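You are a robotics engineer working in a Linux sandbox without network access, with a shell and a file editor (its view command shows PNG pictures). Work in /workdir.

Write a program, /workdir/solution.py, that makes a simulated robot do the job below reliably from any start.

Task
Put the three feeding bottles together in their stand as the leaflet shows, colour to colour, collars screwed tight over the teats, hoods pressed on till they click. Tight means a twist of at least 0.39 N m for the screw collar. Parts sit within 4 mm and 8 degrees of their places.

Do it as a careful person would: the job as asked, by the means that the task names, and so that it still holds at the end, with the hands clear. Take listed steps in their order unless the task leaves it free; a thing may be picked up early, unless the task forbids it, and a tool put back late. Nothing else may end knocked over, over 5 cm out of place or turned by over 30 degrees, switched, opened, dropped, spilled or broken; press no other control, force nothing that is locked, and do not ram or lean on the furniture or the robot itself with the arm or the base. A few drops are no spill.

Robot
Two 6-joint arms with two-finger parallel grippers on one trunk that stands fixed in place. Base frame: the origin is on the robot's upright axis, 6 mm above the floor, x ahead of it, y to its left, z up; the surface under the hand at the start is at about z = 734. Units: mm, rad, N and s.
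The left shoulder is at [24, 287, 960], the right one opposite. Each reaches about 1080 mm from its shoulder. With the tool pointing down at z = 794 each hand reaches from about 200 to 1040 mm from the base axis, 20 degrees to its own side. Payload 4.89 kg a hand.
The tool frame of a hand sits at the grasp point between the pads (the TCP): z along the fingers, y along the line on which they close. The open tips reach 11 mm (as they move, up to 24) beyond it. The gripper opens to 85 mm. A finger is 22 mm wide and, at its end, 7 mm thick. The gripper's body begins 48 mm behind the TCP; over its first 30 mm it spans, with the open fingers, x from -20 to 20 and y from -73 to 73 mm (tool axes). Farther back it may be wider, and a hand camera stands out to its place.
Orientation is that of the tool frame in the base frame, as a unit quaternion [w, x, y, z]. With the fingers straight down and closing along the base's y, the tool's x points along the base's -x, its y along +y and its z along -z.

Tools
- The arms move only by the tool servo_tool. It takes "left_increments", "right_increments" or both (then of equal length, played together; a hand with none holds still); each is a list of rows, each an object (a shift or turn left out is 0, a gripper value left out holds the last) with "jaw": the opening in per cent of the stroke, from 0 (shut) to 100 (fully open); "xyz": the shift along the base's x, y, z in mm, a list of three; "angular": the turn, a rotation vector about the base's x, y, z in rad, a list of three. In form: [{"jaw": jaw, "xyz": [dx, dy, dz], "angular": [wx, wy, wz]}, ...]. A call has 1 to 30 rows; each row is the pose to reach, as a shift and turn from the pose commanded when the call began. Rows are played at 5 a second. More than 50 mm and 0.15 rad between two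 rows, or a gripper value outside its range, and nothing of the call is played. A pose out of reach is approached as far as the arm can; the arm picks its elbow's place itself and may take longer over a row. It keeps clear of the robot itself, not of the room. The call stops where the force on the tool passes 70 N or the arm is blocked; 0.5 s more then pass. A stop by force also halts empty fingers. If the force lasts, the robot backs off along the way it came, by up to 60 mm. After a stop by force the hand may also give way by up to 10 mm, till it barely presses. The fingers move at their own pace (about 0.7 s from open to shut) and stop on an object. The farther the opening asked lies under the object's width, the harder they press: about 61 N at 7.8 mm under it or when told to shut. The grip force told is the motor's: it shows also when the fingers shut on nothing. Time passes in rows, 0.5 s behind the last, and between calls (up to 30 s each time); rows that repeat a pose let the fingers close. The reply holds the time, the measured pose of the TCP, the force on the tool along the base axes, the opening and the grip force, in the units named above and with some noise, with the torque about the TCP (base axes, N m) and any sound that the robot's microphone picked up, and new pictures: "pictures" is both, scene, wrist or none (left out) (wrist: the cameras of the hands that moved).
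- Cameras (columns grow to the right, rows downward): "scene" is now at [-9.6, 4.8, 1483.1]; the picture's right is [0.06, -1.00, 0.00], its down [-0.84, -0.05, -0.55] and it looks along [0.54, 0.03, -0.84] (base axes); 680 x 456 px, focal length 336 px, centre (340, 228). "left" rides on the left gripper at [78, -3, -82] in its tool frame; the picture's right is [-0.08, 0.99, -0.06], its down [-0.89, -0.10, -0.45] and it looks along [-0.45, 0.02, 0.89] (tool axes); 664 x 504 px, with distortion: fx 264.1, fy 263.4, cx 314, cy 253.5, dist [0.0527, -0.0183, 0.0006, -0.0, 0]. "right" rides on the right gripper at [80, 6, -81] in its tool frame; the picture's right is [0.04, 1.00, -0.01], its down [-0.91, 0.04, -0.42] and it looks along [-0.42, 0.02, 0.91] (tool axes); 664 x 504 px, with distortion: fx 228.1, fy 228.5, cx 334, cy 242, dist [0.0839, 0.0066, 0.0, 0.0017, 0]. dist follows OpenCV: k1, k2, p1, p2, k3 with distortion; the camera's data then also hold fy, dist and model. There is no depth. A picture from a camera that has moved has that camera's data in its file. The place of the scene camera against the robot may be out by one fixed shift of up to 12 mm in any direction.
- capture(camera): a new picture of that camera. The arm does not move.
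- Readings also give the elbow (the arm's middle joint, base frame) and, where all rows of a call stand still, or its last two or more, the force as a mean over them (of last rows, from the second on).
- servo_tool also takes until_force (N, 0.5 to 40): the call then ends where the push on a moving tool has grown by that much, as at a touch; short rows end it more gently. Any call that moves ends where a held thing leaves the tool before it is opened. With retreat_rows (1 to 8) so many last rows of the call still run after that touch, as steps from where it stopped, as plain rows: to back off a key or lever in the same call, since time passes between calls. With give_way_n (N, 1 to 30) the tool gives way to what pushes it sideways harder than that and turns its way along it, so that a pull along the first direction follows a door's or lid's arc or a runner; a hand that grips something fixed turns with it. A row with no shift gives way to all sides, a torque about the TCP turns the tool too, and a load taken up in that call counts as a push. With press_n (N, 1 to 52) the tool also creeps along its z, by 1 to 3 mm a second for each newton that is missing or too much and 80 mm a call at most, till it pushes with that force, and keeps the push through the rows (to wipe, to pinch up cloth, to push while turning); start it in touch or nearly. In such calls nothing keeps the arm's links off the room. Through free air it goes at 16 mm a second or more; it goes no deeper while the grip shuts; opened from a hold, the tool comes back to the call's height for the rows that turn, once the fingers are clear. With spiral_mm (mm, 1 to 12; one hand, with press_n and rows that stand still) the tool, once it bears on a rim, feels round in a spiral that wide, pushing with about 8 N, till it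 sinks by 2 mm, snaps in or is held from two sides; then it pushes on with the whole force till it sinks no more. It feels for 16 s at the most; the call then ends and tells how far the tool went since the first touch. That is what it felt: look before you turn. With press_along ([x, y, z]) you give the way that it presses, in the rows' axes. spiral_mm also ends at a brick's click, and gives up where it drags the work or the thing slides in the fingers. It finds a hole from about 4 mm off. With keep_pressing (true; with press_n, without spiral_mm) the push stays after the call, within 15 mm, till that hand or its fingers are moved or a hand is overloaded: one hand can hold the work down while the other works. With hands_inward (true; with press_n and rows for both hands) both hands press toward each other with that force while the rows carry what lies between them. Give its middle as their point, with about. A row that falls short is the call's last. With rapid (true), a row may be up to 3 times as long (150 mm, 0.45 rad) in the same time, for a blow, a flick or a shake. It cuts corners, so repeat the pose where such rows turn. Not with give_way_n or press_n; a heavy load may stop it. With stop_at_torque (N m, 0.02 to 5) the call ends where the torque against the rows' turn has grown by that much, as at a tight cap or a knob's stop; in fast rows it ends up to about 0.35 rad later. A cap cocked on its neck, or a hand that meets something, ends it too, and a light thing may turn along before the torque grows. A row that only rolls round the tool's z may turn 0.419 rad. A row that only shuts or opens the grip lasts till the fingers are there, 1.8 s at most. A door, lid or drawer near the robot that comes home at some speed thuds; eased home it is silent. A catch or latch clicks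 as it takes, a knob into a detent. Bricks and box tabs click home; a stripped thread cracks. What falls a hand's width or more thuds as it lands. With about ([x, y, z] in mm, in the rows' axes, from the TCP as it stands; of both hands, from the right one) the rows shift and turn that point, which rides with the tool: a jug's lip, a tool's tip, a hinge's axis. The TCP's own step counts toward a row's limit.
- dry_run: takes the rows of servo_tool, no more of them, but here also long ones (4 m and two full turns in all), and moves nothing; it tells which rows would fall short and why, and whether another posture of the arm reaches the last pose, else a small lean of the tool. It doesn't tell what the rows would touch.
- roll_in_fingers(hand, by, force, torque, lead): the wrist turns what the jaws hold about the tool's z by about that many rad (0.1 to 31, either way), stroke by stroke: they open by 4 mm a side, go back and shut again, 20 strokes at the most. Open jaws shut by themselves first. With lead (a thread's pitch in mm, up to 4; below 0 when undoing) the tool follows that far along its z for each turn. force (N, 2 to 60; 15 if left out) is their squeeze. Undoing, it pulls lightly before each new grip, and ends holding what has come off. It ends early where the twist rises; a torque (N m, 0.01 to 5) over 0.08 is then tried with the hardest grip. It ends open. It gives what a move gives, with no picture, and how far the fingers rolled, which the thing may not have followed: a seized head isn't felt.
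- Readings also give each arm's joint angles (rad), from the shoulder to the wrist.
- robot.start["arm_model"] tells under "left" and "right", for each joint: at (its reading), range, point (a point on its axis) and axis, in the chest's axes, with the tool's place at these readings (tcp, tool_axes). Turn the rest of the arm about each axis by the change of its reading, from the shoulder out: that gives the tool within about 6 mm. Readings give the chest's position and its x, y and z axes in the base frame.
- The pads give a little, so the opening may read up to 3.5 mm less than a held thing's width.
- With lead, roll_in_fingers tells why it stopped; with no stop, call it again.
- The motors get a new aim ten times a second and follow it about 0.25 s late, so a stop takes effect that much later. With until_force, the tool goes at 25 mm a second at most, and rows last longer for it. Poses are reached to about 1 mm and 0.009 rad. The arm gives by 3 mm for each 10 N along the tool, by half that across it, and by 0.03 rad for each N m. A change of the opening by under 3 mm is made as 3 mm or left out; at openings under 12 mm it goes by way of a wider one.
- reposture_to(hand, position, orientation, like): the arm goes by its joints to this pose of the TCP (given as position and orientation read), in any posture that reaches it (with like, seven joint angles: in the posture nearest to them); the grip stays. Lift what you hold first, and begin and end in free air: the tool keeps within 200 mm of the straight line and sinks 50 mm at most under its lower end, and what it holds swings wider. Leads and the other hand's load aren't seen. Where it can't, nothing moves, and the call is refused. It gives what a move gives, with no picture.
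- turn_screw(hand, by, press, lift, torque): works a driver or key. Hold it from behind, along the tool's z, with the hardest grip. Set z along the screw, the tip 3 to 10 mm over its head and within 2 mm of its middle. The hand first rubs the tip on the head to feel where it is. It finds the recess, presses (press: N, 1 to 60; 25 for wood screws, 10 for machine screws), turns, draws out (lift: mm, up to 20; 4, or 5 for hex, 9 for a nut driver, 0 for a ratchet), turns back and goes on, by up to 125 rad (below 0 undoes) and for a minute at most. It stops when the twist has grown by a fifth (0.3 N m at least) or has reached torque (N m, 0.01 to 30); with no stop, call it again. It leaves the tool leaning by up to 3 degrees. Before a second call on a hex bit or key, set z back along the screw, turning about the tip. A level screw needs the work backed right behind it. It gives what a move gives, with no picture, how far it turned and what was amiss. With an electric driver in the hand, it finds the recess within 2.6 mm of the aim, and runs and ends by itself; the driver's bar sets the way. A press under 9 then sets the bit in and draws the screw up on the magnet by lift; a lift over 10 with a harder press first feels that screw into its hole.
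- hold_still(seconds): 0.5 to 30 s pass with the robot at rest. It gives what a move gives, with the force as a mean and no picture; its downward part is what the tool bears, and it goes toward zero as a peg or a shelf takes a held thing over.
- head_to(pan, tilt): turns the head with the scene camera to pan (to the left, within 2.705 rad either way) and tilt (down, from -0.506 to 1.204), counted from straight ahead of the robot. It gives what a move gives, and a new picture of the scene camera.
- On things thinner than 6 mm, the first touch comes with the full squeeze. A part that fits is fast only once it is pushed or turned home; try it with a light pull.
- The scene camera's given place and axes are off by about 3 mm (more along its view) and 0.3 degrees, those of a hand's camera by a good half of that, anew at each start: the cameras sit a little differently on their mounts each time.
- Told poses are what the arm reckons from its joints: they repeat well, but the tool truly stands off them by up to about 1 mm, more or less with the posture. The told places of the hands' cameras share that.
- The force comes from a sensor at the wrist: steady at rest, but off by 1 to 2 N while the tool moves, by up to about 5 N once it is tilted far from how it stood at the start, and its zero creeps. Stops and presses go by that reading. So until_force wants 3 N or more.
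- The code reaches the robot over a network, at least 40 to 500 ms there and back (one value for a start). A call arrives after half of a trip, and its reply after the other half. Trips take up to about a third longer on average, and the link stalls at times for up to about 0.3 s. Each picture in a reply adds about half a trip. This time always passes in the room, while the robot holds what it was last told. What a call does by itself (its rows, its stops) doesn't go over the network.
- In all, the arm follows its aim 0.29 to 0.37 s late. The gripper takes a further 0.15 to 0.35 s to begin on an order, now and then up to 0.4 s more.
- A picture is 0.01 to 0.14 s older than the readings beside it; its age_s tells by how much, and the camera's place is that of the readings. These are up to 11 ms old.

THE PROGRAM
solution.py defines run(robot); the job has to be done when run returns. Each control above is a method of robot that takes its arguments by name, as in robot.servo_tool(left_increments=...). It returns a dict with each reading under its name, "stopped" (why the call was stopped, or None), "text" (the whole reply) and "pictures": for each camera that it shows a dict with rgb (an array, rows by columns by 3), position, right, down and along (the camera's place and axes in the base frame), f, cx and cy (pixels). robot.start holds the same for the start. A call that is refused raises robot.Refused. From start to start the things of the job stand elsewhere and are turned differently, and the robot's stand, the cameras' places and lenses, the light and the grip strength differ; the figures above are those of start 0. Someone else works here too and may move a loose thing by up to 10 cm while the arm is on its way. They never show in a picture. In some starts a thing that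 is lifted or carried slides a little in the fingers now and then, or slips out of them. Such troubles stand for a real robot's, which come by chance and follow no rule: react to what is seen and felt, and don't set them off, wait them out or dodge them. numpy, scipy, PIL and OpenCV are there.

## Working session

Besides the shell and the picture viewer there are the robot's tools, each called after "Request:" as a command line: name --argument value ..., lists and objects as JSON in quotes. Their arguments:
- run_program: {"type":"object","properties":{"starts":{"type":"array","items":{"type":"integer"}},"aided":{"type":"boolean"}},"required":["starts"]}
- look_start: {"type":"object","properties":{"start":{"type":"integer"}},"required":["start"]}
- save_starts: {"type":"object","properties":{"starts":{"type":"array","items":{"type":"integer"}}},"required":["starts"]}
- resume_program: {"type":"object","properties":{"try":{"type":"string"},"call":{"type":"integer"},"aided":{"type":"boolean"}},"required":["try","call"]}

Start 0 reads:
time: 0.0
left_position: [540.2, 149.6, 1087.5]
left_orientation: [0.0, 0.0, 1.0, 0.0]
left_contact_force: [0.0, 0.0, 0.0]
left_torque: [0.0, 0.0, 0.0]
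left_finger_gap: 85.2
left_gripper_force: 0.0
left_joint angles: [0.267, 0.108, 0.0, 1.597, 1.705, 1.571, 0.267]
left_elbow: [103.0, 401.1, 1382.1]
right_position: [688.7, -286.3, 1007.6]
right_orientation: [0.001, 0.0, 1.0, 0.0]
right_contact_force: [0.0, 0.0, 0.0]
right_torque: [0.0, 0.0, 0.0]
right_finger_gap: 85.2
right_gripper_force: 0.1
right_joint angles: [0.0, 0.365, 0.0, 1.485, 1.85, 1.571, 0.0]
right_elbow: [211.0, -412.7, 1356.9]
chest position: [0.0, 0.0, 960.3]
chest axes: [[1.0, -0.0002, 0.0], [0.0002, 1.0, 0.0], [0.0, 0.0, 1.0]]
head pan, tilt: [0.063, 0.993]
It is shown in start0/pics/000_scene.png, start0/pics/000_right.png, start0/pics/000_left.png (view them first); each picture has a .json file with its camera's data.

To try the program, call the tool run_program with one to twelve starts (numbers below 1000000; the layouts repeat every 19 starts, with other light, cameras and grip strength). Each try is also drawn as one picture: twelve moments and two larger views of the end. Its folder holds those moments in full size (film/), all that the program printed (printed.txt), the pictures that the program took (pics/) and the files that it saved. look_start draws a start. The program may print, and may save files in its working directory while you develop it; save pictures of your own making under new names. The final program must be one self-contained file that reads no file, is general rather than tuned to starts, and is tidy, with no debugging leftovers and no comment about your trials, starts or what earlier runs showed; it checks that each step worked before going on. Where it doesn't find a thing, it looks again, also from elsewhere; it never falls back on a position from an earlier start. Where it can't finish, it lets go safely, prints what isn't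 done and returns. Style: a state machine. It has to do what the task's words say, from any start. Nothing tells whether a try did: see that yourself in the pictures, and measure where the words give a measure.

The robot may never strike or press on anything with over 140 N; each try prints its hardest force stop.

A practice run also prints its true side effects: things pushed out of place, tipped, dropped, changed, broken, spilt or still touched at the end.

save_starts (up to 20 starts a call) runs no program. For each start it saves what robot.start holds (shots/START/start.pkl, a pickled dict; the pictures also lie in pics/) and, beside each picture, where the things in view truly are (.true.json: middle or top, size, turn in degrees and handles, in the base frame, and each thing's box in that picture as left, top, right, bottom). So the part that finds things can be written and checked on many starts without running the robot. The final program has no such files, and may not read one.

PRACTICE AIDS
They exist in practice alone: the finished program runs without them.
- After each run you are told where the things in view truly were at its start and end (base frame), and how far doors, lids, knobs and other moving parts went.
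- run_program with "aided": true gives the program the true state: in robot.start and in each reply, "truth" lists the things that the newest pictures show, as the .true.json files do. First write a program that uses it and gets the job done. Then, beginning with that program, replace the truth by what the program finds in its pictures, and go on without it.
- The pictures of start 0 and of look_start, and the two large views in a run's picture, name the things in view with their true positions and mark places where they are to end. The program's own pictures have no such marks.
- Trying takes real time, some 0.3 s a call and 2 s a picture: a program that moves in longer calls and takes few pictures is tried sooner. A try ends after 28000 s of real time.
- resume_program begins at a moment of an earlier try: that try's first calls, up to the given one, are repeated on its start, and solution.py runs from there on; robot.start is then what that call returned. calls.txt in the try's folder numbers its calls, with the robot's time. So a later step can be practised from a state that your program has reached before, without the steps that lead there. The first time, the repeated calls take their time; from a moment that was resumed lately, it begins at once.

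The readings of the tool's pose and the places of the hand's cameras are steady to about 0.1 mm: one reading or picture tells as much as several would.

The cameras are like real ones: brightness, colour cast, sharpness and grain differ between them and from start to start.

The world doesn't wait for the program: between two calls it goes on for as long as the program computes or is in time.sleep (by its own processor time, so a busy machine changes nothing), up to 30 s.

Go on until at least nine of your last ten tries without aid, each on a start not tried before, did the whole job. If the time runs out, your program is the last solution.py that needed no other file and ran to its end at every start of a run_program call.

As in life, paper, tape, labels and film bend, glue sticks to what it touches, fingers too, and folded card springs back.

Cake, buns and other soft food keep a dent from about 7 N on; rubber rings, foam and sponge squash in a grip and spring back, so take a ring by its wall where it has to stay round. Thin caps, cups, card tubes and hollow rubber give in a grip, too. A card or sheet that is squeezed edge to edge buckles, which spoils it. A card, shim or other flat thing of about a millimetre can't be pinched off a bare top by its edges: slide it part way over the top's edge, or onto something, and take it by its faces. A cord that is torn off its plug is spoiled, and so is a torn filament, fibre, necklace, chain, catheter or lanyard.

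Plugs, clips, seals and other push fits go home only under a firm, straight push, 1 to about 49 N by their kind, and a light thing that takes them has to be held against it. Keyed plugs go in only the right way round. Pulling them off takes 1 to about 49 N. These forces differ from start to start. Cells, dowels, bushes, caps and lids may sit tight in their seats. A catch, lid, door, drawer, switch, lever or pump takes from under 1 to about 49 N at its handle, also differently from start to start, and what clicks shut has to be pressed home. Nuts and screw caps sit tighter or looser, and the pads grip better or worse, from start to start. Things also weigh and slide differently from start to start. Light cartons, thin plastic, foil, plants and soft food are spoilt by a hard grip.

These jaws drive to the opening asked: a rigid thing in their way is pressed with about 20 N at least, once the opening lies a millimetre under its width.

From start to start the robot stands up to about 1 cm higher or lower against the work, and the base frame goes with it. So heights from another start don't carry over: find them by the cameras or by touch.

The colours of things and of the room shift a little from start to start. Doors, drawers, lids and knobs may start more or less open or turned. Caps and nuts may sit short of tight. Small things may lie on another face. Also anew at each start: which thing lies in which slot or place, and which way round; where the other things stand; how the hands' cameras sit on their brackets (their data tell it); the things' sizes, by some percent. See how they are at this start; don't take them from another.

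```bash
cd /workdir; ls -laR . | head -50; for f in start0/pics/*.json; do echo $f; cat $f; echo; done; nproc; free -g; python3 -V; pip list 2>/dev/null
```

```text
.:
total 16
drwxr-xr-x  4 agent agent 4096 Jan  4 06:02 .
drwxr-xr-x 22 root  root  4096 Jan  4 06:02 ..
drwxr-xr-x  2 agent agent 4096 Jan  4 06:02 pics
drwxr-xr-x  3 agent agent 4096 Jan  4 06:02 start0

./pics:
total 8
drwxr-xr-x 2 agent agent 4096 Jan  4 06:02 .
drwxr-xr-x 4 agent agent 4096 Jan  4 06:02 ..

./start0:
total 12
drwxr-xr-x 3 agent agent 4096 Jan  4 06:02 .
drwxr-xr-x 4 agent agent 4096 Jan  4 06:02 ..
drwxr-xr-x 2 agent agent 4096 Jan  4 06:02 pics

./start0/pics:
total 1196
drwxr-xr-x 2 agent agent   4096 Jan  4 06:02 .
drwxr-xr-x 3 agent agent   4096 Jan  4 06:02 ..
-rw-r--r-- 1 agent agent    272 Jan  1  1970 000_left.json
-rw-r--r-- 1 agent agent 401845 Jan  1  1970 000_left.png
-rw-r--r-- 1 agent agent    269 Jan  1  1970 000_right.json
-rw-r--r-- 1 agent agent 389008 Jan  1  1970 000_right.png
-rw-r--r-- 1 agent agent    191 Jan  1  1970 000_scene.json
-rw-r--r-- 1 agent agent 405602 Jan  1  1970 000_scene.png
start0/pics/000_left.json
{"position": [461.3, 147.4, 1170.4], "right": [0.0815, 0.9947, 0.0618], "down": [0.8897, -0.1005, 0.4454], "along": [0.4493, 0.0186, -0.8932], "f": 264.1, "cx": 314.0, "cy": 253.5, "fy": 263.4, "dist": [0.0527, -0.0183, 0.0006, -0.0, 0], "model": "radial", "age_s": 0.028}
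start0/pics/000_right.json
{"position": [608.6, -281.0, 1089.5], "right": [-0.045, 0.999, 0.0058], "down": [0.9067, 0.0384, 0.4201], "along": [0.4195, 0.0241, -0.9074], "f": 228.1, "cx": 334.0, "cy": 242.0, "fy": 228.5, "dist": [0.0839, 0.0066, 0.0, 0.0017, 0], "model": "radial", "age_s": 0.036}
start0/pics/000_scene.json
{"position": [-9.6, 4.8, 1483.1], "right": [0.063, -0.998, 0.0], "down": [-0.8365, -0.0528, -0.5454], "along": [0.5444, 0.0344, -0.8381], "f": 335.5, "cx": 340.0, "cy": 228.0, "age_s": 0.033}
2
               total        used        free      shared  buff/cache   available
Mem:               3           0           3           0           0           3
Swap:              0           0           0
Python 3.13.15
```

View /workdir/start0/pics/000_scene.png

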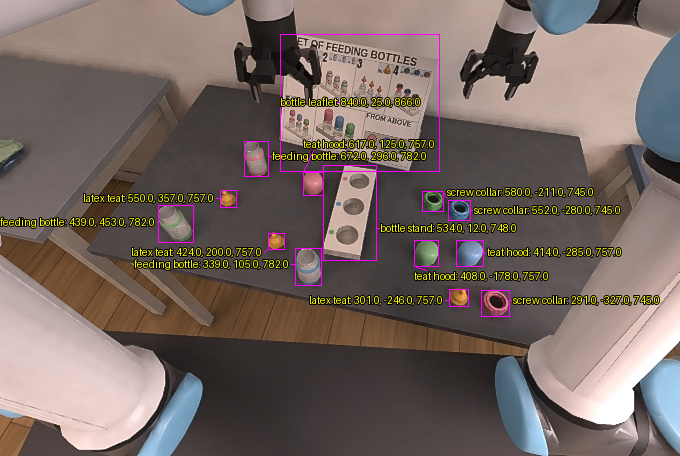

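View /workdir/start0/pics/000_right.png

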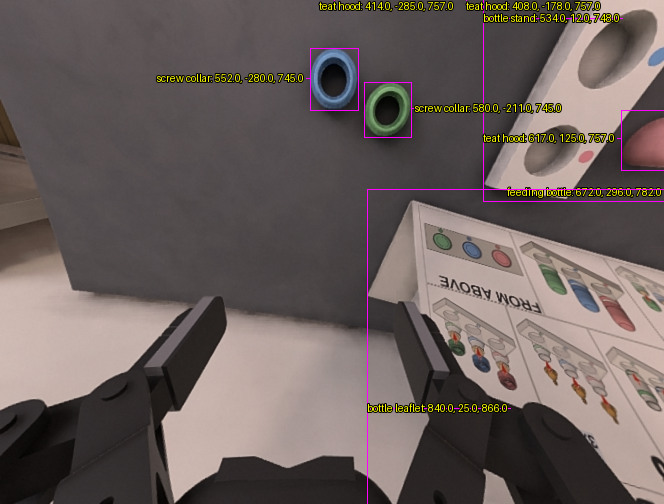

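View /workdir/start0/pics/000_left.png

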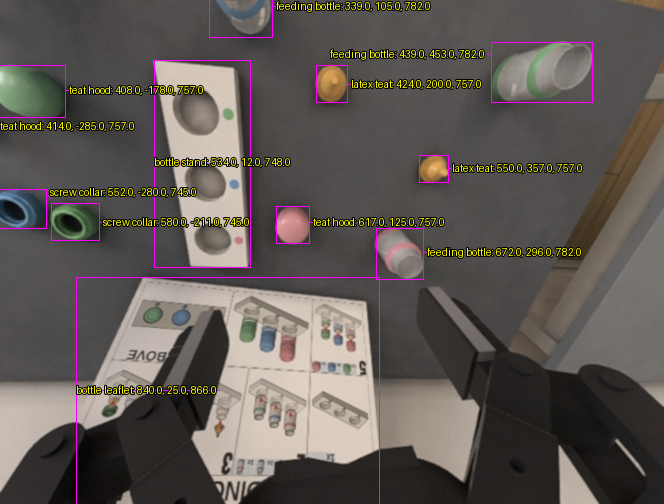

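Request:
save_starts --starts '[0,1,2,3,4,5,6,7,8,9,10,11,12,13,14,15,16,17,18]'

```text
shots/0: start.pkl, pics/000_scene.true.json, pics/000_right.true.json, pics/000_left.true.json
shots/1: start.pkl, pics/000_scene.true.json, pics/000_right.true.json, pics/000_left.true.json
shots/2: start.pkl, pics/000_scene.true.json, pics/000_right.true.json, pics/000_left.true.json
shots/3: start.pkl, pics/000_scene.true.json, pics/000_right.true.json, pics/000_left.true.json
shots/4: start.pkl, pics/000_scene.true.json, pics/000_right.true.json, pics/000_left.true.json
shots/5: start.pkl, pics/000_scene.true.json, pics/000_right.true.json, pics/000_left.true.json
shots/6: start.pkl, pics/000_scene.true.json, pics/000_right.true.json, pics/000_left.true.json
shots/7: start.pkl, pics/000_scene.true.json, pics/000_right.true.json, pics/000_left.true.json
shots/8: start.pkl, pics/000_scene.true.json, pics/000_right.true.json, pics/000_left.true.json
shots/9: start.pkl, pics/000_scene.true.json, pics/000_right.true.json, pics/000_left.true.json
shots/10: start.pkl, pics/000_scene.true.json, pics/000_right.true.json, pics/000_left.true.json
shots/11: start.pkl, pics/000_scene.true.json, pics/000_right.true.json, pics/000_left.true.json
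shots/12: start.pkl, pics/000_scene.true.json, pics/000_right.true.json, pics/000_left.true.json
shots/13: start.pkl, pics/000_scene.true.json, pics/000_right.true.json, pics/000_left.true.json
shots/14: start.pkl, pics/000_scene.true.json, pics/000_right.true.json, pics/000_left.true.json
shots/15: start.pkl, pics/000_scene.true.json, pics/000_right.true.json, pics/000_left.true.json
shots/16: start.pkl, pics/000_scene.true.json, pics/000_right.true.json, pics/000_left.true.json
shots/17: start.pkl, pics/000_scene.true.json, pics/000_right.true.json, pics/000_left.true.json
shots/18: start.pkl, pics/000_scene.true.json, pics/000_right.true.json, pics/000_left.true.json
```

```bash
cd /workdir; python3 -c "
import numpy, scipy, cv2, PIL
print(numpy.__version__, scipy.__version__, cv2.__version__, PIL.__version__)
try:
    import matplotlib; print('mpl')
except Exception as e: print(e)
for m in ['sklearn','torch','numba','skimage']:
    try:
        __import__(m); print(m)
    except Exception as e: print(e)
"; which gcc g++ cc
```

```text
2.3.5 1.16.1 4.12.0 12.3.0
No module named 'matplotlib'
No module named 'sklearn'
No module named 'torch'
No module named 'numba'
No module named 'skimage'which: no gcc in (/usr/local/sbin:/usr/local/bin:/usr/sbin:/usr/bin:/sbin:/bin)
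which: no g++ in (/usr/local/sbin:/usr/local/bin:/usr/sbin:/usr/bin:/sbin:/bin)
which: no cc in (/usr/local/sbin:/usr/local/bin:/usr/sbin:/usr/bin:/sbin:/bin)
```

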